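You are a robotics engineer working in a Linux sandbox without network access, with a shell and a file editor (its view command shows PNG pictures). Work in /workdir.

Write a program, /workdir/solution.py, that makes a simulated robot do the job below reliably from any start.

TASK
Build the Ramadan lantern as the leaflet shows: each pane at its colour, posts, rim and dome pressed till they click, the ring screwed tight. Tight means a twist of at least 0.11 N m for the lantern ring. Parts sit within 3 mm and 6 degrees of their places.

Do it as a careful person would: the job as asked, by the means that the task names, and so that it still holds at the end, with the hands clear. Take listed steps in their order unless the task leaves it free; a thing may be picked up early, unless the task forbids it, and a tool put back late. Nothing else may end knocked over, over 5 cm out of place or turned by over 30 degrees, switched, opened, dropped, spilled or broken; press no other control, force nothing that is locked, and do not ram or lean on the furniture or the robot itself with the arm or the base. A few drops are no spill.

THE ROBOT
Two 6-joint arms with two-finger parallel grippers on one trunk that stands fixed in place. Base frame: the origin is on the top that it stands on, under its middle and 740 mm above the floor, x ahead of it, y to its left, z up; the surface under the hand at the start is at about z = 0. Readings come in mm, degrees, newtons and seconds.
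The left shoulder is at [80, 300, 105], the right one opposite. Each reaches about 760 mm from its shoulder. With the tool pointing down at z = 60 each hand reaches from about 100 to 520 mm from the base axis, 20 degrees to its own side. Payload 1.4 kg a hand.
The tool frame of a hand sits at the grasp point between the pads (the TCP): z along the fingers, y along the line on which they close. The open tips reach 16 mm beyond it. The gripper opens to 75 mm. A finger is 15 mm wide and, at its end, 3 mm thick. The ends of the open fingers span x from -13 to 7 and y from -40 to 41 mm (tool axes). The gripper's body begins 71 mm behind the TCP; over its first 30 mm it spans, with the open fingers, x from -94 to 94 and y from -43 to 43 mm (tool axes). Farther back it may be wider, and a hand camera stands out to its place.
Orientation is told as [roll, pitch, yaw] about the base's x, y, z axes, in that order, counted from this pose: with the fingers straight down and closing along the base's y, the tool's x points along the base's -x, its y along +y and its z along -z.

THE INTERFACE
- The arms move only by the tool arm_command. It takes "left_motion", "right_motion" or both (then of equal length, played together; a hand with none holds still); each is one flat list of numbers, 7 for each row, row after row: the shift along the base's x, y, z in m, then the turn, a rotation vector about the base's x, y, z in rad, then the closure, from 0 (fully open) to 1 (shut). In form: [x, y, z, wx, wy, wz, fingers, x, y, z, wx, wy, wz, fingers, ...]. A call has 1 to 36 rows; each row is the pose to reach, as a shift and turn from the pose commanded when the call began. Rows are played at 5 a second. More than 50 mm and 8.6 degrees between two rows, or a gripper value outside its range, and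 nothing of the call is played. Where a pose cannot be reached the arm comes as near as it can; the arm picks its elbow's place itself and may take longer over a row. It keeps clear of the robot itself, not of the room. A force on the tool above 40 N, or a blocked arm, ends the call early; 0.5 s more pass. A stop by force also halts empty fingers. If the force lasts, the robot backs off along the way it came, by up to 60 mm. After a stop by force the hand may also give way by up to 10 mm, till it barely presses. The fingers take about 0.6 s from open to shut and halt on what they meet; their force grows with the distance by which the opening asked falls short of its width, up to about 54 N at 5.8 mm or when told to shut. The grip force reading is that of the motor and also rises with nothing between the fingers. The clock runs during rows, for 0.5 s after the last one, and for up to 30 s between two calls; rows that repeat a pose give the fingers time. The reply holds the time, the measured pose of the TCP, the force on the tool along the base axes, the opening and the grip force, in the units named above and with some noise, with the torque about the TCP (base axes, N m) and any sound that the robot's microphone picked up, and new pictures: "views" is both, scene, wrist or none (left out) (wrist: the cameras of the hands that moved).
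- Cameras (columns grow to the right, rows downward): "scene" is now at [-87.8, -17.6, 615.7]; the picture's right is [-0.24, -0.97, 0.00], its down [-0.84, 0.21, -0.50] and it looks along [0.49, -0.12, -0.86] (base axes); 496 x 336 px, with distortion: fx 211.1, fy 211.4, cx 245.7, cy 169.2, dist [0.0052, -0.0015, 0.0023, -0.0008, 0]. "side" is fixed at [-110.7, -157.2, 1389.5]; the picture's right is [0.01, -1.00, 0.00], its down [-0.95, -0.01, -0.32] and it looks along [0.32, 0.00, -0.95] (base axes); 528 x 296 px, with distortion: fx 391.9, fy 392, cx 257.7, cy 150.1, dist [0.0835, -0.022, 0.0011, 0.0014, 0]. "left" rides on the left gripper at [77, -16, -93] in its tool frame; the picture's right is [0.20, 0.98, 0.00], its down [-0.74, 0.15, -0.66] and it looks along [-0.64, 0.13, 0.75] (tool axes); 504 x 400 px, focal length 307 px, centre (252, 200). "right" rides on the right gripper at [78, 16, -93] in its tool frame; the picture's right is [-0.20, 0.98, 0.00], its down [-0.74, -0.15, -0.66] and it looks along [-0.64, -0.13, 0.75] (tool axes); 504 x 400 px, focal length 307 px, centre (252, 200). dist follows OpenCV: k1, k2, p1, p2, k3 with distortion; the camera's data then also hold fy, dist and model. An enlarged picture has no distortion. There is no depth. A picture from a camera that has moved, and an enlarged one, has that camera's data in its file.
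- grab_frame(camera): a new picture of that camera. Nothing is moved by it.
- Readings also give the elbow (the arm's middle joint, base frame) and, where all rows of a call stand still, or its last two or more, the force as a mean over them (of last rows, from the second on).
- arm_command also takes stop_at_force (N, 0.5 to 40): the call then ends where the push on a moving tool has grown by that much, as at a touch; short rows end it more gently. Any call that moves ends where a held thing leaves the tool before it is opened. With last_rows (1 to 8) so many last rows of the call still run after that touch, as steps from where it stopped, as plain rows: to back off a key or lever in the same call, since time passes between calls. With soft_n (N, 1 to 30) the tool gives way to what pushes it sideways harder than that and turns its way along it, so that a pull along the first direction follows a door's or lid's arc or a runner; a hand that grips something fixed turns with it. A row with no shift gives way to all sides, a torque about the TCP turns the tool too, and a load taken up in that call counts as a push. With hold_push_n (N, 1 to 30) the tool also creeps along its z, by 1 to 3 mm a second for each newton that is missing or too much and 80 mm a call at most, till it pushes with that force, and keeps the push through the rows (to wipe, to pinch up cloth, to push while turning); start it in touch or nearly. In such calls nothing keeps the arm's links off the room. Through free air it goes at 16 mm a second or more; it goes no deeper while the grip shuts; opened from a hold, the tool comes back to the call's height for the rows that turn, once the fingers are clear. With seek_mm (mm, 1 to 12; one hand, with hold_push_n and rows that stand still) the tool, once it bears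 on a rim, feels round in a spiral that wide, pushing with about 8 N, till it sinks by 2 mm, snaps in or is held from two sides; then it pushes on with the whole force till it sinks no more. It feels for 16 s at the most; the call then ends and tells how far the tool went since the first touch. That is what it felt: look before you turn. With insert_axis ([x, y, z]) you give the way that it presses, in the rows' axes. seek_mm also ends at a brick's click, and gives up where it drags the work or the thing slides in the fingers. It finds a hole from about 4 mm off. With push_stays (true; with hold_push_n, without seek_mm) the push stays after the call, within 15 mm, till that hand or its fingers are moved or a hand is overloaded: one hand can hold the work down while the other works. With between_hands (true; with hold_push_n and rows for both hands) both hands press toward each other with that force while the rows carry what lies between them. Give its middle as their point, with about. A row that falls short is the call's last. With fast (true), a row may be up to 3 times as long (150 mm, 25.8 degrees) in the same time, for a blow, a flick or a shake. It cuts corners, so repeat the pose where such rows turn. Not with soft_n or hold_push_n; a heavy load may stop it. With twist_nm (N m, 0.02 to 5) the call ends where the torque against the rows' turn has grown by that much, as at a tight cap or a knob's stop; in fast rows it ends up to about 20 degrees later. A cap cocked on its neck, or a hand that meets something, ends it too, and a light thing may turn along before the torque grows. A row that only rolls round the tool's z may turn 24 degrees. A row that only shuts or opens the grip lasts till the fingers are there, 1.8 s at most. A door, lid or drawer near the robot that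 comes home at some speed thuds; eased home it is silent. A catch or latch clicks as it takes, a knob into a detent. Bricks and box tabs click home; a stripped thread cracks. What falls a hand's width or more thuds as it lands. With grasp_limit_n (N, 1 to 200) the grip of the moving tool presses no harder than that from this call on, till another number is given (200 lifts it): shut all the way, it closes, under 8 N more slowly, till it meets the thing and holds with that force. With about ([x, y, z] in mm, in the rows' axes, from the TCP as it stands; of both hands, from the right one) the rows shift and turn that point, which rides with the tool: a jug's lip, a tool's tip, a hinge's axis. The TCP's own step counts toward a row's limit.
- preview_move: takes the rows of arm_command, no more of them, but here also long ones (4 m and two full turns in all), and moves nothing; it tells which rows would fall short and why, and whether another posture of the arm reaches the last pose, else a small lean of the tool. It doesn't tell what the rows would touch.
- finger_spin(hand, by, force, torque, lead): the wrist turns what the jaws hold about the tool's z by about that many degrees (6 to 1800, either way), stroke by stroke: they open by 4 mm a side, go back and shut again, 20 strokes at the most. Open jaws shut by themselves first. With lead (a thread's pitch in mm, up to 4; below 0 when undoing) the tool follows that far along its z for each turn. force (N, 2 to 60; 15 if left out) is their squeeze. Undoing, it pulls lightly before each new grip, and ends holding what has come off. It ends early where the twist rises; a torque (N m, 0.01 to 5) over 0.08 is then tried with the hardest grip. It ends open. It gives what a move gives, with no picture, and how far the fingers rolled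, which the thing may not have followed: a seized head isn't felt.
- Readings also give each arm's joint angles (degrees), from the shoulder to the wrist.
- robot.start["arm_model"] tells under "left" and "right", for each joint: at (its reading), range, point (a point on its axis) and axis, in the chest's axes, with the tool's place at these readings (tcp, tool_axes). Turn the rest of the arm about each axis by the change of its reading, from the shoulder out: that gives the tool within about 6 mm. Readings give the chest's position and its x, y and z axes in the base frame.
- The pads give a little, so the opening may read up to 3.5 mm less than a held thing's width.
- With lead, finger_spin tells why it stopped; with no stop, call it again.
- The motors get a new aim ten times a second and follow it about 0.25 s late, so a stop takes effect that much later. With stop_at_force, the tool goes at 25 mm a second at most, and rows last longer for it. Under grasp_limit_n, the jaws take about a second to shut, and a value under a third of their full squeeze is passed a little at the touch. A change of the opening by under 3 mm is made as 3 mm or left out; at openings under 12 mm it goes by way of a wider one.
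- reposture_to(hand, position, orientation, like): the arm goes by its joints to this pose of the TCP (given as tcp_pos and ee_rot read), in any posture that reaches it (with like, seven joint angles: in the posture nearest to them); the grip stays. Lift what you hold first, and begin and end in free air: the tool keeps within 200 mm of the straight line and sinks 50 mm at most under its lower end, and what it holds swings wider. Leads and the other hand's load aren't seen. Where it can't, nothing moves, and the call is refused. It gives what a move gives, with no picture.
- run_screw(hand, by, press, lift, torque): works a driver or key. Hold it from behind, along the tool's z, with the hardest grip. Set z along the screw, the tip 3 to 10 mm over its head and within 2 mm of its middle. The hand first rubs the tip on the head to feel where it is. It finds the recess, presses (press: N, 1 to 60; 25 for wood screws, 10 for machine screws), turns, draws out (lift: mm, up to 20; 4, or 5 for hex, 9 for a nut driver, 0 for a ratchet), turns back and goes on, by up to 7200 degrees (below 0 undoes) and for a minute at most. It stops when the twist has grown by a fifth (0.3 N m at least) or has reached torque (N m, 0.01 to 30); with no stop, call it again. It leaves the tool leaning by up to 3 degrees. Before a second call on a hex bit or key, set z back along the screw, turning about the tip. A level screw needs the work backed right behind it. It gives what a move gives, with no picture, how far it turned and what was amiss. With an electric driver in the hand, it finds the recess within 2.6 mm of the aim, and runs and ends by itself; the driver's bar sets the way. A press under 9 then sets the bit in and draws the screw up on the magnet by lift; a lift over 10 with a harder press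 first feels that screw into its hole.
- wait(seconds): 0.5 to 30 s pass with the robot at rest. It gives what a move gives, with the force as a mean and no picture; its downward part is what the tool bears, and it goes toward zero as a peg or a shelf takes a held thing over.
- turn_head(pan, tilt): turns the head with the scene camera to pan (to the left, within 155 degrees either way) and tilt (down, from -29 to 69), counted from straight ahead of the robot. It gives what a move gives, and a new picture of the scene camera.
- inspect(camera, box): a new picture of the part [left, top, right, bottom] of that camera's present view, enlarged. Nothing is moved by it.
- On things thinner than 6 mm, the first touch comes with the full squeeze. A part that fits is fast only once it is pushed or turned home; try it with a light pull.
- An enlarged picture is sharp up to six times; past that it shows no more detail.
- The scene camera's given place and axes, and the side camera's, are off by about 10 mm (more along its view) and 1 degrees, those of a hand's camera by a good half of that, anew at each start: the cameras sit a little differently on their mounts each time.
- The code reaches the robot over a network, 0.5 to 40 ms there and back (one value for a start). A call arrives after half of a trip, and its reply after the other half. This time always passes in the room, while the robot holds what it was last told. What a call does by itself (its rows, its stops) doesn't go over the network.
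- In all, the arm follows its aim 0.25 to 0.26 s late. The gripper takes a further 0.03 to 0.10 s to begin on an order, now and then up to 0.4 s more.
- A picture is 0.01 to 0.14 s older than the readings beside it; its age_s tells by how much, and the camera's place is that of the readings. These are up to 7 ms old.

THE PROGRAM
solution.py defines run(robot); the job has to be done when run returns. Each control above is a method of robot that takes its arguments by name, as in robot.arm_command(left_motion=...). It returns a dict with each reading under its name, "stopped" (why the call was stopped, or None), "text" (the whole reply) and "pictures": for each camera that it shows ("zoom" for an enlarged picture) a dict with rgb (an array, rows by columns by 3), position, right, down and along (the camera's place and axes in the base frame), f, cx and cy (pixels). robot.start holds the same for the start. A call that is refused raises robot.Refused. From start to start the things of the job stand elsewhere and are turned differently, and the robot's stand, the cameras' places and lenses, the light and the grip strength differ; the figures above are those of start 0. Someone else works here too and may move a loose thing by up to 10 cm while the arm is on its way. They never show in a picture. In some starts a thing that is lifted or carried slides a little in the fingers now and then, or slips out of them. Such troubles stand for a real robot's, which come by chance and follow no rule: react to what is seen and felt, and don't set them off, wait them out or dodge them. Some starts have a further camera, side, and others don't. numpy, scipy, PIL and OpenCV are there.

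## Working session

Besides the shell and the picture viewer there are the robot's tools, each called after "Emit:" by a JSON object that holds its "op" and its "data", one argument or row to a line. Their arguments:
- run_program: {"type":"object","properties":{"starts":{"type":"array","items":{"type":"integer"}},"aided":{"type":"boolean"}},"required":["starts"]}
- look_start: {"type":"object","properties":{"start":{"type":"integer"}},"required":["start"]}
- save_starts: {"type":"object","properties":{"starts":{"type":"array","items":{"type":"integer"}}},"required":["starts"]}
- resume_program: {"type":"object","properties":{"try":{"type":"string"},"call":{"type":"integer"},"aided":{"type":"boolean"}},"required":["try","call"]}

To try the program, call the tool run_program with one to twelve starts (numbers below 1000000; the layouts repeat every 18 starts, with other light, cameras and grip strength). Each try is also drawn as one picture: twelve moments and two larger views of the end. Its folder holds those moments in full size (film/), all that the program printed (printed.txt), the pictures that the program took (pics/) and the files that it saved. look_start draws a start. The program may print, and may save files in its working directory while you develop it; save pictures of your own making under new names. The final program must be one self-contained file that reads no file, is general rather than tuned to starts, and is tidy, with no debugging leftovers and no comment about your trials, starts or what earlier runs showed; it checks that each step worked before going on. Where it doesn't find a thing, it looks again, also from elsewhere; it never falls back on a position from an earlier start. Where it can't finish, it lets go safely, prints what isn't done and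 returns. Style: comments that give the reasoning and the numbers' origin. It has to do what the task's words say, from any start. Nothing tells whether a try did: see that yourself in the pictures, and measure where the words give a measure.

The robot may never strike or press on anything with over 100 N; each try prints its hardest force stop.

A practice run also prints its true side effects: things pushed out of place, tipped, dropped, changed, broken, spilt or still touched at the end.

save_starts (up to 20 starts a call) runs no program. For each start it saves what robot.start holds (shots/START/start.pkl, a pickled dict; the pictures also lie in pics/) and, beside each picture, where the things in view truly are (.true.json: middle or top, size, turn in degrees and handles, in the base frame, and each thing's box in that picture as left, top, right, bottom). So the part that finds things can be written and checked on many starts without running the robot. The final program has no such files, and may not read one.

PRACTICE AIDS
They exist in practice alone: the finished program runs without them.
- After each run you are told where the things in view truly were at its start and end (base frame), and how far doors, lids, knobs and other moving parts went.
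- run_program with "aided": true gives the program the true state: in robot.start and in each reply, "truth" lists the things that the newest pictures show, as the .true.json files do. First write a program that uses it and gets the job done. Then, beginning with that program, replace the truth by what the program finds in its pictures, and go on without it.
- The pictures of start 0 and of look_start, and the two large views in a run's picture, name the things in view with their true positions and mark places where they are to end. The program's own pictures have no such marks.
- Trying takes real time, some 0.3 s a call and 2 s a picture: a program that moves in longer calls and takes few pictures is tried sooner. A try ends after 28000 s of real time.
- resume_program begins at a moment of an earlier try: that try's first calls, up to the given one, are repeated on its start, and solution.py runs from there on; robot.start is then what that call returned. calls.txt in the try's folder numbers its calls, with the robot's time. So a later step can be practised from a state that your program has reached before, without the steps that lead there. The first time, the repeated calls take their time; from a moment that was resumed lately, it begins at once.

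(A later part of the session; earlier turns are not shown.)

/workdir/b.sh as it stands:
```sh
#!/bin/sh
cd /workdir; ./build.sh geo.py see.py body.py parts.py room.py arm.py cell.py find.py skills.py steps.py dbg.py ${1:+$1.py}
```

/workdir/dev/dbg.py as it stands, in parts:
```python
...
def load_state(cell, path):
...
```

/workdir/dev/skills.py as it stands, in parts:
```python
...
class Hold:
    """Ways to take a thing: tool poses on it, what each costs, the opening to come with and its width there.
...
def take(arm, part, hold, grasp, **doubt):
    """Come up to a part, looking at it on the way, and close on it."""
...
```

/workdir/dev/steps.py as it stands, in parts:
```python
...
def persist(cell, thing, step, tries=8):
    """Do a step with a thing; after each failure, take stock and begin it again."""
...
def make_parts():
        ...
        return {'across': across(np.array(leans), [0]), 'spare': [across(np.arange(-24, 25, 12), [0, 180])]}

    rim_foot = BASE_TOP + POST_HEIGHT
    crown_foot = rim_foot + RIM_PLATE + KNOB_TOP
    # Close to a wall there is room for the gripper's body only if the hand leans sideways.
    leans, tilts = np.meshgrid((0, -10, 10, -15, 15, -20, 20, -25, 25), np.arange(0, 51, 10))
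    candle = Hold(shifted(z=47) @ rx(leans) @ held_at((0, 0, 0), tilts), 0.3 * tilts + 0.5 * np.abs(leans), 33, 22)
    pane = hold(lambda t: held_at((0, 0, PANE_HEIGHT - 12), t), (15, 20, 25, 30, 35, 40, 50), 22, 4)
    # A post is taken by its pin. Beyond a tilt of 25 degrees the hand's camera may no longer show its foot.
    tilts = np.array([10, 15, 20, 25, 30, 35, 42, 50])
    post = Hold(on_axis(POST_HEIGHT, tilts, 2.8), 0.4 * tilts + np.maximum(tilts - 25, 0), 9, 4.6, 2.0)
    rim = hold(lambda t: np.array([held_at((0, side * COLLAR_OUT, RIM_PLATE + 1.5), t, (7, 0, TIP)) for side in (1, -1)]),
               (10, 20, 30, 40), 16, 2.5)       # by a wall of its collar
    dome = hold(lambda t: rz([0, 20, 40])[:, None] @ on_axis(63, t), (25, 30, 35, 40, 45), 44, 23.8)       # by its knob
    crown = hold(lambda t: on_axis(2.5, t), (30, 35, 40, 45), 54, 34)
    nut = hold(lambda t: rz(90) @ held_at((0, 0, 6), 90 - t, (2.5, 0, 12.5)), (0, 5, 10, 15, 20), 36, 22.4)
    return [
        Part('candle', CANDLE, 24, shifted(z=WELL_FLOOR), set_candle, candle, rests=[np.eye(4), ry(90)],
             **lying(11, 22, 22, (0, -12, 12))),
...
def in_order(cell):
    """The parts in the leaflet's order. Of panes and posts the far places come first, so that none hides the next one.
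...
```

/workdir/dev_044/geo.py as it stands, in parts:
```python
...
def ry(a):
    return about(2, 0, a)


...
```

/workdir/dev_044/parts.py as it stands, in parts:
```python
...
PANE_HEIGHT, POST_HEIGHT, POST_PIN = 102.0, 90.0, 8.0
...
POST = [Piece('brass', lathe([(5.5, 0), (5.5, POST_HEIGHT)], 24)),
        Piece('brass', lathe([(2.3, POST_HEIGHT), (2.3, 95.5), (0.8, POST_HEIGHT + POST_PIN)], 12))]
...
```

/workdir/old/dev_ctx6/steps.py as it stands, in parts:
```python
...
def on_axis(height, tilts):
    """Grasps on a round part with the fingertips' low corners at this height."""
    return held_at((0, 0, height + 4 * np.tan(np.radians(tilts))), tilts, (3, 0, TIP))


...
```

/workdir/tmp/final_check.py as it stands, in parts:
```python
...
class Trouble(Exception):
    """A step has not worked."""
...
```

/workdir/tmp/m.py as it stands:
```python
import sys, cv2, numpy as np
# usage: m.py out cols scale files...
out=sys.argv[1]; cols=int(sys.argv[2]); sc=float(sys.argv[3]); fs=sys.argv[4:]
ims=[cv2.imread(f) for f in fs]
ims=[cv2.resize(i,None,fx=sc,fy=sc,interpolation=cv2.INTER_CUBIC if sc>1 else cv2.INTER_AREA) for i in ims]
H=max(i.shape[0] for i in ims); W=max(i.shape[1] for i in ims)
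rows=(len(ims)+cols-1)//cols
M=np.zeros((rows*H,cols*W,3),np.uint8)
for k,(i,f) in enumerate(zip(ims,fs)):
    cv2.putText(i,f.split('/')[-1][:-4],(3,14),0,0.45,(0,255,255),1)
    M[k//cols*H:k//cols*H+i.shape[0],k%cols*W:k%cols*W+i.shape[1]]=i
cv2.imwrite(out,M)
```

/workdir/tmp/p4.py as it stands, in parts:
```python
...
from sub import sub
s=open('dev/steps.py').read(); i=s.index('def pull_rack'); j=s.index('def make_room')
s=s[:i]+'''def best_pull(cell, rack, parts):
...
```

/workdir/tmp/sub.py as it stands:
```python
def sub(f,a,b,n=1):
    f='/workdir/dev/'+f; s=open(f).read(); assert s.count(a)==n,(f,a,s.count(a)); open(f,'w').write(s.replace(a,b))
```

```bash
cd /workdir; for s in 1042 1049; do echo == $s; n=$(grep -n 'TROUBLE dome' runs/053_start$s/log.txt | head -1 | cut -d: -f1); sed -n "$((n-22)),$((n+22))p" runs/053_start$s/log.txt | grep -E 'press|peck|held|LEFT|TROUBLE|TEXT|#|=====' | cut -c1-150; done; echo; grep -E 'creep|final|stroke|   end' runs/053_start1038/log.txt | tail -36 | cut -c1-100 | awk 'NR%2==0 || /stroke|end|final/'
```

```text
== 1042
c841 held 0 [0.06 0.02 -0.26] [0.07 -0.02 -0.] 0.88 419 rel [-0.1 -0.1 127.3 0.4 -1.2 60.6] 
c841    #375@839
c841    #376@840
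c841    #377@841
c842 press 27 False [0.5 -0.3 -2.3 0.5 -1.2 0.8] [0.1 3.5 24.9] 23.00 
c845 held 0 [0 -0.02 -0.18] [0.05 0.64 -0.14] 0.88 421 rel [-0.3 -0 126.8 0.2 -0.6 60.8] 
c845    #378@843
c845    #379@844
c845    #380@845
c846   TEXT ['heard: snap'] 
c846 press 34 True [1.47 0.33 -0.86 0.23 -0.72 1.] [-2 3.7 32.7] 23.20 
c852 held 0 [-0.2 0.3 2.2] [-1.1 -1.9 -6.2] 0.19 89 rel [-2.4 -7.3 123.6 -0.9 -1.9 53.7] 
c852    #381@850
c852    #382@851
c852    #383@852
c852 LEFT dome [-7.5 -1.5 -2.8 -1 -1.9 -6.4] 0.19 89 
c852 TROUBLE dome the dome is not seen in its place confirm:1931 < leave:1936 < set_dome:2322 < set_part:2574 < guarded:2695 
c852 ===== set_part dome 1 1233.40 
c853 see scene base [229.4 29.1 0.4 -0 0.4 2.] [-2.1 -1.5 -0.7 -0 0.3 0.4] 0.70 163 #384@853
c857 held 0 [-0.9 1.3 -2.3] [-0.16 -0.21 0.64] 0.94 318 rel [-0.1 0 125.7 -0.1 -0.1 60.5] 
c857    #385@856
c857    #386@857
c857 LEFT dome [-0.01 0.07 -0.72 -0.11 -0.13 0.5] 0.94 318 
c858 see scene base [229.9 29.3 -1 0 0.4 2.3] [-0.29 -1.27 -0.64 0 0.34 0.5] 0.86 296 #387@858
c859 see scene crown [286.2 -426.3 0.7 -0 -0.2 -49.9] [-1.09 -1.42 0.67 -0.01 -0.2 -0.] 1.00 63 #388@859
c860 see scene ring [319.1 -588 14.1 -102 0.3 161.6] [2.5 -0.9 0.6 -0 0.4 0.4] 0.77 226 #389@860
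c860 ===== set_part crown 0 1242.40 
c861 see scene base [229.9 29.3 -1 0 0.4 2.3] [-0.3 -1.29 -0.61 -0 0.34 0.49] 0.85 295 #390@861
c862 see scene crown [286.3 -426.3 0.6 -0 -0.2 -49.9] [-1.08 -1.41 0.65 -0 -0.2 -0.] 1.00 63 #391@862
c863 see scene ring [319.1 -588 14.1 -102 0.3 161.6] [2.5 -0.9 0.6 -0 0.4 0.4] 0.77 225 #392@863
c865 see right crown [285.3 -427.3 1.4 -0.3 -0.1 -49.9] [-0.9 -2.8 1.4 -0.3 -0.1 0.] 1.00 119 #393@865
c867 see right crown [286.6 -427.4 0.7 -0.7 0 -34.9] [1.08 0.75 -0.72 -0.36 0.05 0.] 1.00 123 #394@867
c869 see right crown [287.5 -427.3 1.5 -0.8 -0.4 -34.9] [0.73 0.55 0.81 -0.13 -0.41 -0.01] 0.99 194 #395@869
== 1049
c696 peck [0 0.] 2.74 [0.2 0.5 -2.3 0 -0.3 -0.2] [0.6 0.2 0.3] 
c697 press 4 False [0.9 0.1 2.8 -0.2 -0.7 -0.2] [1.2 0.4 4.5] 22.90 
c698 press 12 False [4.5 -0.4 5.5 -0.3 -2 -0.3] [1.3 2.1 16.1] 22.90 
c700 held 0 [0.01 -0.02 -0.03] [-0.04 0.69 -0.15] 0.88 276 rel [0.4 0 127 -0.2 -1.2 -0.8] 
c700    #319@699
c700    #320@700
c701 press 20 False [0.9 -0.5 2 -0.3 -1.6 -0.9] [0.9 0.7 20.2] 22.90 
c703 held 0 [-0 -0.01 0.] [-0.02 0.06 -0.] 0.89 281 rel [0.4 0 126.8 -0.2 -1.5 -1.] 
c703    #321@702
c703    #322@703
c704   TEXT ['heard: snap'] 
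c704 press 27 True [4.8 -0.7 -0.6 -0.3 -2 -1.] [2.4 2.2 25.5] 22.90 
c709 held 0 [0.15 0.38 0.98] [1.4 0.6 -2.3] 0.32 92 rel [-1.4 1.3 133.9 1.3 0.5 -1.7] 
c709    #323@708
c709    #324@709
c709 LEFT dome [-1.4 1.3 7.5 1.3 0.4 -1.7] 0.32 92 
c709 TROUBLE dome the dome is not seen in its place confirm:1931 < leave:1936 < set_dome:2322 < set_part:2574 < guarded:2695 
c709 ===== set_part dome 1 1035.50 
c710 see scene base [231.9 24.4 -0.1 0.3 0.3 61.7] [-2.4 2 -0.7 0.2 0.3 0.2] 0.76 170 #325@710
c714 held 0 [-0.1 -0.1 -2.7] [-0.23 -0.19 -0.67] 0.92 307 rel [-0.1 0.3 125.9 -0.1 -0.5 -1.] 
c714    #326@713
c714    #327@714
c714 LEFT dome [-0.06 0.3 -0.49 -0.08 -0.45 -1.] 0.92 307 
c715 see scene base [232.3 24.2 -1 0.2 0.4 61.3] [-1.7 2.3 0.6 0.3 0.1 -0.6] 0.85 299 #328@715
c716 see scene crown [267.1 -454.3 0.6 -0 -0.2 -53.9] [-0.34 -1.54 0.6 -0.01 -0.16 0.] 1.00 60 #329@716
c717 see scene ring [222.6 -534.2 15.1 -102 0.1 -179.] [-2.1 -1.6 -1.2 0.1 7.9 1.8] 0.81 240 #330@717
c717 ===== set_part crown 0 1046.20 
c718 see scene base [232.3 24.2 -1 0.2 0.4 61.3] [-1.7 2.3 0.6 0.3 0.1 -0.6] 0.84 296 #331@718
c719 see scene crown [267.1 -454.3 0.6 -0 -0.2 -53.9] [-0.36 -1.54 0.62 -0 -0.16 0.] 1.00 60 #332@719
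c720 see scene ring [222.6 -534.2 15.1 -102 0.1 -179.] [-2.1 -1.6 -1.2 0 7.9 1.8] 0.79 235 #333@720
c722 see right crown [265.8 -454.8 1.1 -0.2 -0 -53.9] [-0.7 -2.9 1.1 -0.2 -0 0.] 1.00 119 #334@722
c724 see right crown [264.7 -454.3 0.9 -0.8 -0.1 -38.9] [-1.17 -0.19 -0.19 -0.56 -0.12 0.] 1.00 125 #335@724
c726 see right crown [265.3 -454.1 0.9 -0.9 -0.2 -38.9] [0.38 0.46 0.01 -0.07 -0.06 -0.] 1.00 201 #336@726

c985 stroke 22 0.72 -264.70 90.30 5.00 [1.4 4.9 -0.1] 
c986    end 1.06 0.03 [-1.3 0.2 0.3] 5.00 False 
c989 stroke 23 0.47 -353.94 91.06 36.80 [3 4.3 -0.6] 
c990    end 23.13 -0.11 [1.4 -0.1 0.8] 36.80 True 
c992 creep 205.13 206.57 0.12 36.80 
c994 creep 202.13 203.45 0.16 36.80 
c996 creep 199.13 200.95 0.19 36.80 
c998 creep 196.13 197.84 0.16 36.80 
c1000 creep 193.13 195.36 0.20 36.80 
c1002 creep 190.13 192.44 0.18 36.80 
c1004 creep 187.13 189.59 0.11 36.50 
c1006 creep 184.13 186.35 0.14 36.30 
c1013 stroke 24 0.24 -74.37 10.63 36.80 [1.37 -0.7 -1.15] 
c1014    end 10.35 -0.28 [2.6 -0.1 0.4] 36.80 True 
c1015 creep 193.85 194.24 0.24 36.80 
c1017 creep 190.85 191.25 0.19 36.80 
c1019 creep 187.85 188.44 0.14 36.50 
c1021 creep 184.85 185.64 0.06 36.30 
c1025 stroke 25 0.21 -85.89 89.11 5.00 [2.5 0.6 0.1] 
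c1026    end 73.64 0.15 [-1.3 0.8 0.6] 5.20 True 
c1027 creep 257.14 258.90 0.27 5.20 
c1029 final 254.23 0.34 5.20 
```

```bash
cd /workdir; python3 - <<'E'
import glob,re,collections
R=collections.defaultdict(list)
for d in sorted(glob.glob('runs/04[34]_start*')+glob.glob('runs/05[13]_start*')):
    n=None; prev=None
    for l in open(d+'/log.txt'):
        w=l.split()
        if len(w)<4: continue
        if w[1]=='=====' and w[2]=='set_part': n=w[3]; prev=None
        if w[1] in('press','bear') and n in('rim','dome'):
            f=[float(x) for x in re.findall(r'\[([^\]]*)\]',l)[-1].split()][2]
            if w[3]=='True': R[n].append('%s:%s(%.0f<%.0f)'%(d[-4:],w[2],prev or 0,f)); n=None
            prev=f
for k,v in R.items(): print(k,' '.join(v))
E
cd runs/053_start1042; python3 ../../tmp/m.py /workdir/tmp/a.jpg 3 0.7 v381.jpg v382.jpg v383.jpg ../053_start1049/v321.jpg ../053_start1049/v323.jpg ../053_start1049/v324.jpg; grep -E '^c85[0-2] ' log.txt | cut -c1-140;  grep -E '^c70[89] ' ../053_start1049/log.txt | cut -c1-140
```

```text
dome 1008:34(25<34) 1009:27(19<25) 1010:27(19<25) 1011:20(11<18) 1017:27(18<24) 1019:27(19<25) 1020:27(18<21) 1021:27(21<26) 1022:27(20<25) 1023:27(19<25) 1010:27(20<26) 1013:27(21<27) 1014:27(18<25) 1015:27(18<25) 1018:27(18<25) 1019:20(13<20) 1024:27(19<25) 1025:27(19<26) 1026:27(19<25) 1029:27(18<25) 1012:27(21<26) 1016:34(24<31) 1027:27(20<25) 1028:27(20<26) 1030:27(18<24) 1031:27(20<26) 1032:27(20<26) 1033:27(20<27) 1034:27(18<24) 1035:20(13<20) 1036:20(13<19) 1037:27(18<25) 1028:27(20<27) 1037:27(20<26) 1038:20(13<19) 1040:20(13<19) 1041:20(12<18) 1042:34(25<33) 1043:27(20<23) 1044:27(19<25) 1045:20(11<19) 1047:27(18<25) 1049:27(20<26)
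rim 1012:25(18<25) 1016:25(20<26) 1027:25(20<23) 1028:25(20<25) 1030:30(24<31) 1031:25(21<24) 1032:19(14<20) 1033:19(19<23) 1034:25(24<29) 1035:25(21<26) 1036:19(15<21) 1037:30(25<31) 1028:25(21<25) 1037:25(19<22) 1038:25(22<27) 1040:25(22<30) 1041:25(21<25) 1042:34(28<33) 1043:25(20<26) 1044:25(20<25) 1045:25(21<26) 1047:19(16<22) 1049:19(14<20)
c850 lantern [1.54 -1 1.34] [0.19 0.01 -0.47] 0.96 50 1.71 
c851   far scene [-0.5 -2.4 0.2] 0.81 163 
c852   far left [0.7 -2.1 -0.3] 0.92 102 
c852 held 0 [-0.2 0.3 2.2] [-1.1 -1.9 -6.2] 0.19 89 rel [-2.4 -7.3 123.6 -0.9 -1.9 53.7] 
c852    #381@850
c852    #382@851
c852    #383@852
c852 LEFT dome [-7.5 -1.5 -2.8 -1 -1.9 -6.4] 0.19 89 
c852 TROUBLE dome the dome is not seen in its place confirm:1931 < leave:1936 < set_dome:2322 < set_part:2574 < guarded:2695 
c852 ===== set_part dome 1 1233.40 
c708 lantern [-0.46 1.16 0.3] [-0.12 -0.04 0.14] 0.96 26 3.68 
c709   far scene [-1.2 3.6 -0.2] 0.83 153 
c709 held 0 [0.15 0.38 0.98] [1.4 0.6 -2.3] 0.32 92 rel [-1.4 1.3 133.9 1.3 0.5 -1.7] 
c709    #323@708
c709    #324@709
c709 LEFT dome [-1.4 1.3 7.5 1.3 0.4 -1.7] 0.32 92 
c709 TROUBLE dome the dome is not seen in its place confirm:1931 < leave:1936 < set_dome:2322 < set_part:2574 < guarded:2695 
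c709 ===== set_part dome 1 1035.50 
```

View /workdir/tmp/a.jpg

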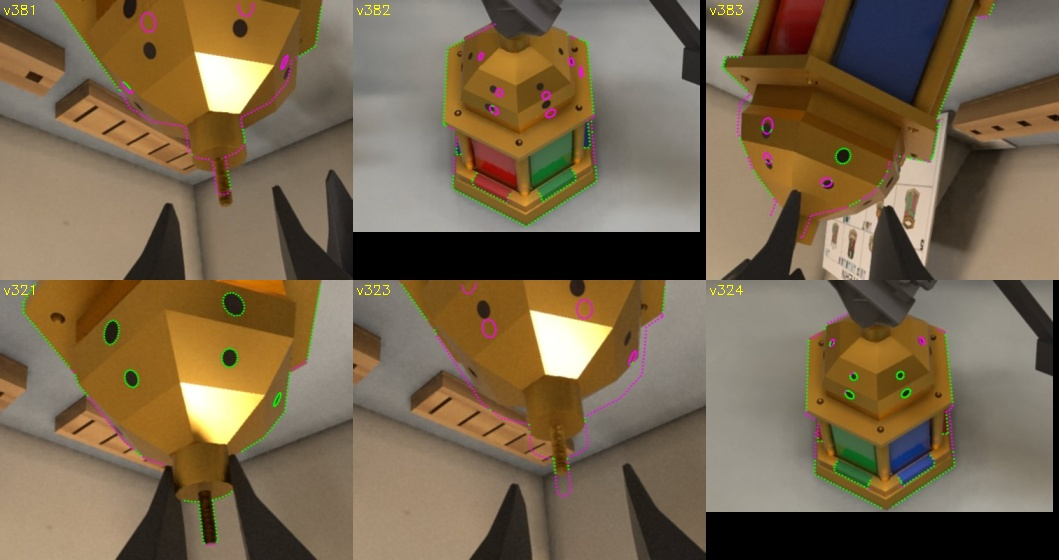

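```bash
cd /workdir; cat > dev/t29.py <<'E'
def main(cell):
    import glob
    global pecks
    load_state(cell, glob.glob('/workdir/runs/053_start1039/s0463*')[0])
    for a in cell.arms.values(): a.take(cell.robot.start)
    todo = [p for p in in_order(cell) if p.holder is not cell.base][:3]
    _pecks = pecks; done = set()
    def pecks(arm, *a, **k):
        if arm.held not in done:
            done.add(arm.held); arm.planned = arm.planned @ ry(10); raise Trouble('FORCED')
        return _pecks(arm, *a, **k)
    for part in todo: persist(cell, part, set_part)
    raise Enough
E
./b.sh t29
```

```text
(no output)
```

Emit:
{"op": "resume_program", "data": {
  "try": "053_start1039",
  "call": 463
}}

```text
start 1039: the program ran to its end; ended at 1188 s after 324 calls; force stops 0; side effects: none; picture: runs/055_start1039/film.png
truly, at the start (base frame, mm): lantern base middle [186.0, -69.0, 19.0], turned 11.0 degrees; lantern candle middle [310.0, -28.0, 29.0], turned 124.0 degrees; red pane middle [392.0, 357.0, 56.0], turned -9.0 degrees; green pane middle [379.0, 278.0, 56.0], turned -9.0 degrees; blue pane middle [367.0, 199.0, 56.0], turned -9.0 degrees; red pane middle [385.0, 318.0, 56.0], turned -9.0 degrees; green pane middle [373.0, 239.0, 56.0], turned -9.0 degrees; blue pane middle [360.0, 160.0, 56.0], turned -9.0 degrees; lantern crown middle [310.0, -143.0, 6.0], turned -81.0 degrees; lantern post middle [450.0, 91.0, 54.0], turned -94.0 degrees; lantern post middle [447.0, 51.0, 54.0], turned -94.0 degrees; lantern post middle [444.0, 11.0, 54.0], turned -94.0 degrees; lantern post middle [442.0, -29.0, 54.0], turned -94.0 degrees; lantern post middle [439.0, -69.0, 54.0], turned -94.0 degrees; lantern post middle [437.0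, -109.0, 54.0], turned -94.0 degrees; lantern rim middle [221.0, 149.0, 8.0], turned -86.0 degrees
truly, at the end (base frame, mm): lantern base middle [184.0, -12.0, 19.0], turned -5.0 degrees; lantern candle middle [183.0, -11.0, 45.0], turned 138.0 degrees; red pane middle [180.0, -57.0, 67.0], turned -5.0 degrees; green pane middle [224.0, -40.0, 67.0], turned -125.0 degrees; blue pane middle [142.0, -31.0, 67.0], turned -65.0 degrees; red pane middle [188.0, 37.0, 67.0], turned -5.0 degrees; green pane middle [143.0, 18.0, 67.0], turned -125.0 degrees; blue pane middle [228.0, 9.0, 67.0], turned -65.0 degrees; lantern crown middle [310.0, -143.0, 6.0], turned -81.0 degrees; lantern post middle [413.0, 106.0, 54.0], turned -87.0 degrees; lantern post middle [415.0, 66.0, 54.0], turned -87.0 degrees; lantern post middle [128.0, -7.0, 79.0], turned -3.0 degrees; lantern post middle [240.0, -16.0, 79.0], turned -34.0 degrees; lantern post middle [152.0, -57.0, 79.0], turned -110.0 degrees; lantern post middle [208.0, -62.0, 79.0], turned -64.0 degrees; lantern rim middle [221.0, 149.0, 8.0], turned -86.0 degrees
post: FORCED
post: the fingers missed the post
post: FORCED
post: FORCED
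post: the fingers missed the post
ENOUGH
real 766 sim 1188 calls 787 arm 604 pics 99
```

```bash
cd /workdir; grep -E 'peck|press|TROUBLE|=====|TEXT|grasp|LEFT|closed|see (left|right) post|candidate' runs/055_start1039/log.txt | cut -c1-150 | head -70
```

```text
c463 ===== set_part post 0 0 
c468 grasp post right [-4.4 0 107.6 180 30 180.] [37.8 21.6 83.3 49.3 -15.7 -30.] 
c470 see right post [425.3 -51.1 2.1 0 0.8 4.3] [-0.7 -2.1 -2.6 -0.3 0.6 -0.] 1.00 118 #6@470
c472 see right post [424.8 -49.8 3.3 0.2 1.6 4.3] [-0.43 1.32 1.23 0.17 0.78 0.] 0.97 128 #7@472
c476 at grasp [-0.37 -1.79 0.86 0.04 0.12 0.1] 
c477 closed 2.90 59.80 
c481 TROUBLE post FORCED pecks:2733 < set_post:2249 < set_part:2578 < guarded:2699 
c481 ===== set_part post 1 734.30 
c488 see right post [310.4 -214.8 -1 -0.3 -0.1 14.7] [0.1 0.78 -1.12 0.53 0.28 0.] 0.98 95 #10@488
c496 see right post [308.2 -215.6 1.1 -0.3 -0.5 14.7] [-2.3 -0.2 2.1 -0 -0.3 -0.] 1.00 108 #17@496
c496 grasp post right [1.4 0 107 180 10 180.] [18.9 -2 109.5 62.1 -1.1 -4.1] 
c498 see right post [309.9 -214.5 -1.4 0.2 0.4 14.7] [1.9 0.7 -2.5 0.5 0.9 0.] 0.93 99 #18@498
c500 see right post [316.1 -213.9 -5.1 0 -0.1 14.7] [6.2 -1 -3.7 -0.1 -0.5 -0.] 0.95 127 #19@500
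c502 at grasp [8 -1.1 2.3 0.1 1.7 0.1] 
c503 closed 0.00 45.30 
c505 TROUBLE post the fingers missed the post take:1627 < grab:1662 < fetch:2208 < set_post:2247 < set_part:2578 < guarded:2699 
c505 ===== set_part post 2 767.30 
c507 see right post [304.6 -209.9 -21.1 -0 -0.1 14.7] [-10.1 6.8 -16 -0.1 0 0.] 0.22 20 #20@507
c517 candidate post 0.53 0.87 80 
c525 see right post [307 -209.2 2.7 154.9 89.9 -11.9] [2.8 -0.2 6 0 0.1 0.1] 0.90 106 #28@525
c527 see right post [306.1 -209.5 1.7 161.9 89.7 -4.7] [0.97 0.06 0.87 -0.24 0.18 0.04] 0.88 101 #29@527
c527 grasp post right [-11.3 0 33.2 180 -90 0.] [20 5.8 124.9 49 -0.1 -6.6] 
c529 see right post [307.5 -209.4 1.7 160 89.7 -6.5] [-0.02 0.24 -1.35 -0.11 -0.02 0.] 0.98 143 #30@529
c531 see right post [307.9 -208.4 3.2 171.6 89.4 5.3] [-1.52 -0.9 -0.67 -0.18 0.29 -0.02] 0.98 163 #31@531
c535 at grasp [-0.26 -0 1.77 0.07 0.12 -0.34] 
c536 closed 9.70 60.40 
c543 see right post [231.6 -195.9 2.3 173.3 89.8 -36.6] [3.2 1.6 0 -0.1 0.2 0.] 1.00 139 #32@543
c545 see right post [232.2 -195.3 1.5 170.6 89.8 -39.6] [0.82 -0.77 -0.25 0.38 0.04 0.02] 0.94 120 #33@545
c545 grasp post right [-11.3 0 33.2 -0 90 0.] [53.9 -15.5 144.2 51.2 -0.2 95.9] 
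c548 see right post [228.5 -191.5 1.8 15.8 89.9 165.8] [-0.3 -1.4 5.1 -0.3 -0.3 0.] 0.82 99 #34@548
c550 see right post [231.1 -191.8 1.7 177.8 89.3 -31.7] [0.1 -1 -2.4 -0.4 0.8 -0.] 0.82 132 #35@550
c554 at grasp [0.8 1.1 5.2 -0.5 0.1 0.3] 
c555 closed 9.70 59.80 
c558 grasp post left [-5.7 0 107.5 180 35 180.] [-32.1 -15.9 99 61.9 -0.1 0.4] 
c560 see left post [305 141.2 115.1 0.5 2.1 -31.8] [0.9 -3.1 -3.2 0.8 2.1 0.] 0.99 81 #36@560
c562 see left post [303.7 140 114.6 0.2 2.5 -31.9] [-0.44 -1.59 -0.47 -0.27 0.42 -0.01] 0.98 86 #37@562
c564 at grasp [-0.93 -1.09 -0.12 0.11 0.12 0.17] 
c565 closed 2.50 60.20 
c581 peck [0 0.] 2.88 [-0.1 0 -2.1 -0.1 -0.1 -0.2] [-0.2 -0.3 0.5] 
c582   TEXT ['heard: snap'] 
c582 press 4 True [1.21 -0.53 0.27 -0.14 -0.3 -0.19] [0.1 -0.8 5.3] 2.50 
c588 LEFT post [0.09 0.4 0.17 0.16 0.19 -0.82] 0.98 120 
c588 ===== set_part post 0 892.90 
c593 grasp post right [-4.4 0 107.6 180 30 180.] [42.3 27.6 74.6 53.3 -17.6 -34.2] 
c596 see right post [422.3 -10.8 2.8 0.1 0.9 4.3] [-0.7 -1.7 -2.2 -0.2 0.7 -0.] 0.97 115 #52@596
c598 see right post [421.4 -9.8 3.9 0.1 1.5 4.3] [-0.77 1.02 1.09 0.02 0.6 -0.] 0.95 122 #53@598
c602 at grasp [0.28 0.16 0.38 -0.06 -0.17 -0.13] 
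c603 closed 2.90 60.10 
c609 TROUBLE post FORCED pecks:2733 < set_post:2249 < set_part:2578 < guarded:2699 
c609 ===== set_part post 1 926.70 
c616 see right post [322.8 -258.8 -0.7 0.1 0.3 9.3] [-2 1.1 -0.8 -0.5 0.3 -0.] 0.87 83 #57@616
c624 see right post [322.8 -259.6 -1.4 -0.2 0.6 9.3] [-0.06 -0.85 -0.67 -0.35 0.3 -0.] 0.84 87 #64@624
c624 grasp post right [1.4 0 107 180 10 180.] [9 0.2 107.9 62.5 -0.2 0.3] 
c626 see right post [325.3 -259.5 -2.9 0 1.1 9.3] [2.4 -0.3 -1.5 0.3 0.5 0.] 0.89 97 #65@626
c628 see right post [325.8 -258.6 -2.8 0.2 1.4 9.3] [0.66 0.77 0.09 0.11 0.27 0.] 0.92 132 #66@628
c632 at grasp [1.53 0.62 1.56 0.06 0.35 0.06] 
c633 closed 2.90 60.30 
c657 peck [0 0.] 3.78 [-1 0.6 -3.7 -0.2 0 0.3] [2.5 1.7 0.3] 
c658 press 4 False [-0.83 0.75 0.99 -0.6 -0.4 0.68] [0.9 0.1 5.1] 2.50 
c659   TEXT ['heard: snap'] 
c659 press 12 True [4.9 -1.1 1.2 -1.2 -1.9 1.1] [0.8 1.6 11.2] 2.50 
c665 LEFT post [-0.47 -0.02 0.13 -0.12 -0.01 -0.28] 0.88 100 
c665 ===== set_part post 0 998.50 
c670 grasp post left [-3 0 107.6 180 25 180.] [-39.8 29.9 69.6 62.3 17.2 41.2] 
c673 see left post [419.7 32.3 2.1 0.5 0.2 4.3] [-0.1 1.4 -3 0.2 0 0.] 1.00 108 #87@673
c675 see left post [419.8 32 2.7 0.3 0.8 4.3] [0.15 -0.26 0.56 -0.11 0.6 -0.01] 1.00 111 #88@675
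c679 at grasp [1.09 1.38 -0.09 -0.3 0.35 0.12] 
c680 closed 2.90 59.70 
c684 TROUBLE post FORCED pecks:2733 < set_post:2249 < set_part:2578 < guarded:2699 
c684 ===== set_part post 1 1028.60 
```

```bash
cd /workdir; grep -E 'peck|press|TROUBLE|=====|TEXT|grasp|LEFT|closed|see (left|right) post|candidate' runs/055_start1039/log.txt | cut -c1-150 | sed -n '71,80p'; sed -n '/^def glance/,/^def look_over/p' dev/find.py; cd runs/055_start1039; N=$(grep -E '^c(70|69)[0-9] see (left|right) post' log.txt | grep -o '#[0-9]*' | tr -d '#' | tail -3 | head -2 | xargs printf 'v%03d.jpg '); python3 ../../tmp/m.py /workdir/tmp/a.jpg 4 0.7 v018.jpg v019.jpg $N
```

```text
c691 see left post [293.7 235.2 -1.9 0.5 1.4 -15.2] [-0 -0.1 -2.1 0.6 -0.2 0.] 0.99 104 #91@691
c699 see left post [292.9 234.8 -2.7 0.4 1.5 -15.2] [-0.71 -0.53 -0.76 -0.04 0.13 -0.] 0.99 101 #98@699
c699 grasp post left [1.4 0 107 180 10 180.] [-16 -3.8 112.1 63.2 0.5 0.8] 
c701 see left post [294 235.2 -4.5 0.2 1.1 -15.2] [1.05 0.66 -1.74 -0.16 -0.38 -0.] 0.93 99 #99@701
c703 see left post [295.6 234.7 -6.5 0.1 2 -15.2] [1.7 -0.1 -2 -0.1 0.9 -0.] 0.92 135 #100@703
c707 at grasp [-2.8 0.3 -1.8 -0.1 -0.5 -0.] 
c708 closed 0.00 45.40 
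c710 TROUBLE post the fingers missed the post take:1627 < grab:1662 < fetch:2208 < set_post:2247 < set_part:2578 < guarded:2699 
c710 ===== set_part post 2 1066.20 
c712 see left post [284.1 233.2 -22.7 0.1 2.1 -15.2] [-10.2 -4.4 -16.5 0 0 0.] 0.09 8 #101@712
def glance(cell, camera, thing, guess=None, search=12.0, shift=(10, 10, 2), tilt=(0.7, 0.7, 10), reaches=(3,), grey=None):
    """Fit a thing, with all that stands in it, to a new picture enlarged to where it is thought to be."""
    guess = thing.T if guess is None else guess
    model, blockers = cell.whole(thing), others(cell, thing, *cell.parts_in(thing))
    view = cell.look(camera, apply(guess, np.vstack([q.points for q in model])), search + 6, grey=grey)
    tilt = tilt * np.array([1, 1, 0.01 if thing.round and abs(guess[2, 2]) > 0.9 else 1])
    # The long sides of a loose post fit wherever it is taken to end, so several places along it are tried.
    slides = (0, -8, 8, -16, 16, -24, 24) if thing.model is POST and not thing.holder else (0,)
    found = max((fit([view], model, guess @ shifted(z=slide), shift, tilt, search, pose(p=guess[:3, 3]), blockers, reach)
                 for reach in reaches for slide in slides), key=lambda body: body.count)
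    found.view = view
    note('see', camera, thing.name, found.T, sixes(inv(guess) @ found.T), found.share, found.count, view=view, items=[(model, found.T)], blockers=blockers)
    return found


def turn_round(thing, found):
    """A lying post or candle fits its outline either way round; but from its top a pin or wick stands out, dark in blue light.

    If that shows on 3 mm more at what was taken for the foot, the thing's pose is turned end for end. Tells whether it was."""
    def spike(T):
        axis = apply(T, block((0,), (0,), top + np.arange(-8, 9)))
        across = np.array([-3.5, -1, -0.5, 0, 0.5, 1, 3.5])[:, None] * unit(np.cross(T[:3, 2], axis[0] - view.o))
        uv = view.project(axis[:, None] + across)
        blue = np.log(sample(view.rgb, uv)[..., 2] + 3.0)
        dip, bare = blue[:, [0, -1]].min(1) - blue[:, 1:-1].min(1), sample(view.map('pale'), uv[:, [0, -1]]).prod(1)
        return np.sum(ramp(dip, 0.1, 0.3) * bare * view.inside(uv[:, 3]) * ~hidden(view.o, axis, view.blockers))

    view, top = found.view, thing.points[:, 2].max()
    flip = shifted(z=top) @ rx(180)
    wrong = thing.round and abs(found.T[2, 2]) < 0.5 and spike(found.T @ flip) > spike(found.T) + 3
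    if wrong:
        note('turned round', thing.name)
        thing.T = thing.T @ flip
    return wrong


def see(arm, thing, **doubt):
    """Look at a thing with this hand's camera and, if it is about where it was, put its pose right."""
    found = glance(arm.cell, arm.hand, thing, **doubt)
    if found.good(0.45):
        arm.cell.put(thing, found.T)
        thing.slack = 0.0
        if turn_round(thing, found):
            raise Trouble('the %s lies the other way round' % thing.name)
    return found.good(0.45)


def turn_to(arm, target, distances, ignore=()):
    """Go to the nearest posture that gives this hand's camera a clear look at the target, from above and aslant."""
    choices = viewpoints(arm, target, distances, turns=45, tilts=(0, 35))
    if len(choices):
        choices = choices[np.argsort(np.linalg.norm(choices - arm.joints, axis=1))[:25]]
        blockers = others(arm.cell, *ignore)
        covered = [hidden(eye, target + circle(12, 0, 6), blockers).sum() for eye in arm.camera(choices)[:, :3, 3]]
        arm.travel(choices[np.argmin(covered)])
    return len(choices) > 0


def look_over(arm, thing):
```

View /workdir/tmp/a.jpg

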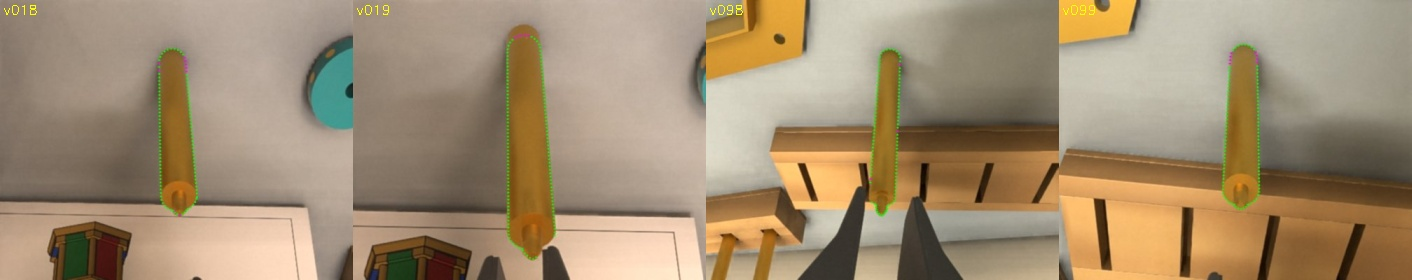

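```bash
cd /workdir; python3 - <<'E'
import sys; sys.path.insert(0,'tmp')
from sub import sub
sub('find.py',"""    slides = (0, -8, 8, -16, 16, -24, 24) if thing.model is POST and not thing.holder else (0,)
""","""    stands = thing.holder or guess[2, 2] > 0.9 and guess[2, 3] < 15
    slides = (0, -8, 8, -16, 16, -24, 24) if thing.model is POST and not stands else (0,)
""")
sub('steps.py',"tilts = np.array([10, 15, 20, 25, 30, 35, 42, 50])\n    post = Hold(on_axis(POST_HEIGHT, tilts, 2.8), 0.4 * tilts + np.maximum(tilts - 25, 0), 9, 4.6, 2.0)",
 "tilts = np.array([15, 20, 25, 30, 35, 42, 50])\n    post = Hold(on_axis(POST_HEIGHT, tilts, 2.8), 0.4 * abs(tilts - 20) + np.maximum(tilts - 25, 0) + 8, 9, 4.6, 2.0)")
sub('steps.py',"A post is taken by its pin. Beyond a tilt of 25 degrees the hand's camera may no longer show its foot.",
 "A post is taken by its pin. From above the hand's camera tells its height badly; beyond 25 degrees it may lose its foot.")
s=open('dev/steps.py').read().replace("np.maximum(tilts - 25, 0) + 8, 9","np.maximum(tilts - 25, 0), 9"); open('dev/steps.py','w').write(s)
E
grep -n 'score' dev/steps.py | head -20; ./b.sh t29
```

```text
119:        score = ease_at(arm, poses[:, None] @ hold.poses, hold.opening, [part]).max(1)
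120:        goals += list(poses[score > score.max(initial=-np.inf) - 4])
137:    scores = np.array([np.minimum(ease_at(arm, thing.T @ hold.poses, hold.opening, [thing]),
139:    if np.isinf(scores.max()):
141:    i, k = np.unravel_index(np.argmax(scores), scores.shape)
143:    note('slide', thing.name, arm.hand, scores.max(), thing.T, goal)
176:        scores = [choose_grasp(cell.arms.values(), part, [part.hold] + part.spare * (part.holder is None), None, 0).score
179:        note('pull', sixes(inv(rack.home) @ T), np.array(scores))
180:        return np.clip(scores, -60, 15).sum() - 0.3 * away - 500 * (away > 46) + 5 * (T is start)
315:    scores = np.array([ease_at(arm, cell.base.T @ poses, opening, [part], 15) - costs for arm in cell.arms.values()])
316:    if np.isinf(scores.max()):
318:    i, *k = np.unravel_index(np.argmax(scores), scores.shape)
```

```bash
cd /workdir; python3 - <<'E'
import sys; sys.path.insert(0,'tmp')
from sub import sub
sub('steps.py',"0.4 * abs(tilts - 20) + np.maximum(tilts - 25, 0), 9","8 + 0.4 * abs(tilts - 20) + np.maximum(tilts - 25, 0), 9")
E
./b.sh t29
```

```text
(no output)
```

Emit:
{"op": "resume_program", "data": {
  "try": "053_start1039",
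  "call": 463
}}

```text
start 1039: the program ran to its end; ended at 1095 s after 283 calls; force stops 0; side effects: none; picture: runs/056_start1039/film.png
truly, at the start (base frame, mm): lantern base middle [186.0, -69.0, 19.0], turned 11.0 degrees; lantern candle middle [310.0, -28.0, 29.0], turned 124.0 degrees; red pane middle [392.0, 357.0, 56.0], turned -9.0 degrees; green pane middle [379.0, 278.0, 56.0], turned -9.0 degrees; blue pane middle [367.0, 199.0, 56.0], turned -9.0 degrees; red pane middle [385.0, 318.0, 56.0], turned -9.0 degrees; green pane middle [373.0, 239.0, 56.0], turned -9.0 degrees; blue pane middle [360.0, 160.0, 56.0], turned -9.0 degrees; lantern crown middle [310.0, -143.0, 6.0], turned -81.0 degrees; lantern post middle [450.0, 91.0, 54.0], turned -94.0 degrees; lantern post middle [447.0, 51.0, 54.0], turned -94.0 degrees; lantern post middle [444.0, 11.0, 54.0], turned -94.0 degrees; lantern post middle [442.0, -29.0, 54.0], turned -94.0 degrees; lantern post middle [439.0, -69.0, 54.0], turned -94.0 degrees; lantern post middle [437.0, -109.0, 54.0], turned -94.0 degrees; lantern rim middle [221.0, 149.0, 8.0], turned -86.0 degrees
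truly, at the end (base frame, mm): lantern base middle [185.0, -12.0, 19.0], turned -6.0 degrees; lantern candle middle [184.0, -12.0, 45.0], turned 138.0 degrees; red pane middle [181.0, -57.0, 67.0], turned -6.0 degrees; green pane middle [222.0, -39.0, 67.0], turned -126.0 degrees; blue pane middle [140.0, -32.0, 67.0], turned -66.0 degrees; red pane middle [189.0, 37.0, 67.0], turned -6.0 degrees; green pane middle [144.0, 18.0, 67.0], turned -126.0 degrees; blue pane middle [229.0, 9.0, 67.0], turned -66.0 degrees; lantern crown middle [310.0, -143.0, 6.0], turned -81.0 degrees; lantern post middle [413.0, 106.0, 54.0], turned -87.0 degrees; lantern post middle [415.0, 67.0, 54.0], turned -87.0 degrees; lantern post middle [129.0, -6.0, 79.0], turned 179.0 degrees; lantern post middle [240.0, -17.0, 79.0], turned 14.0 degrees; lantern post middle [152.0, -57.0, 79.0], turned -11.0 degrees; lantern post middle [208.0, -63.0, 79.0], turned -64.0 degrees; lantern rim middle [221.0, 149.0, 8.0], turned -86.0 degrees
post: FORCED
post: FORCED
post: FORCED
ENOUGH
real 745 sim 1095 calls 746 arm 568 pics 104
```

```bash
cd /workdir; ./b.sh
```

```text
(no output)
```

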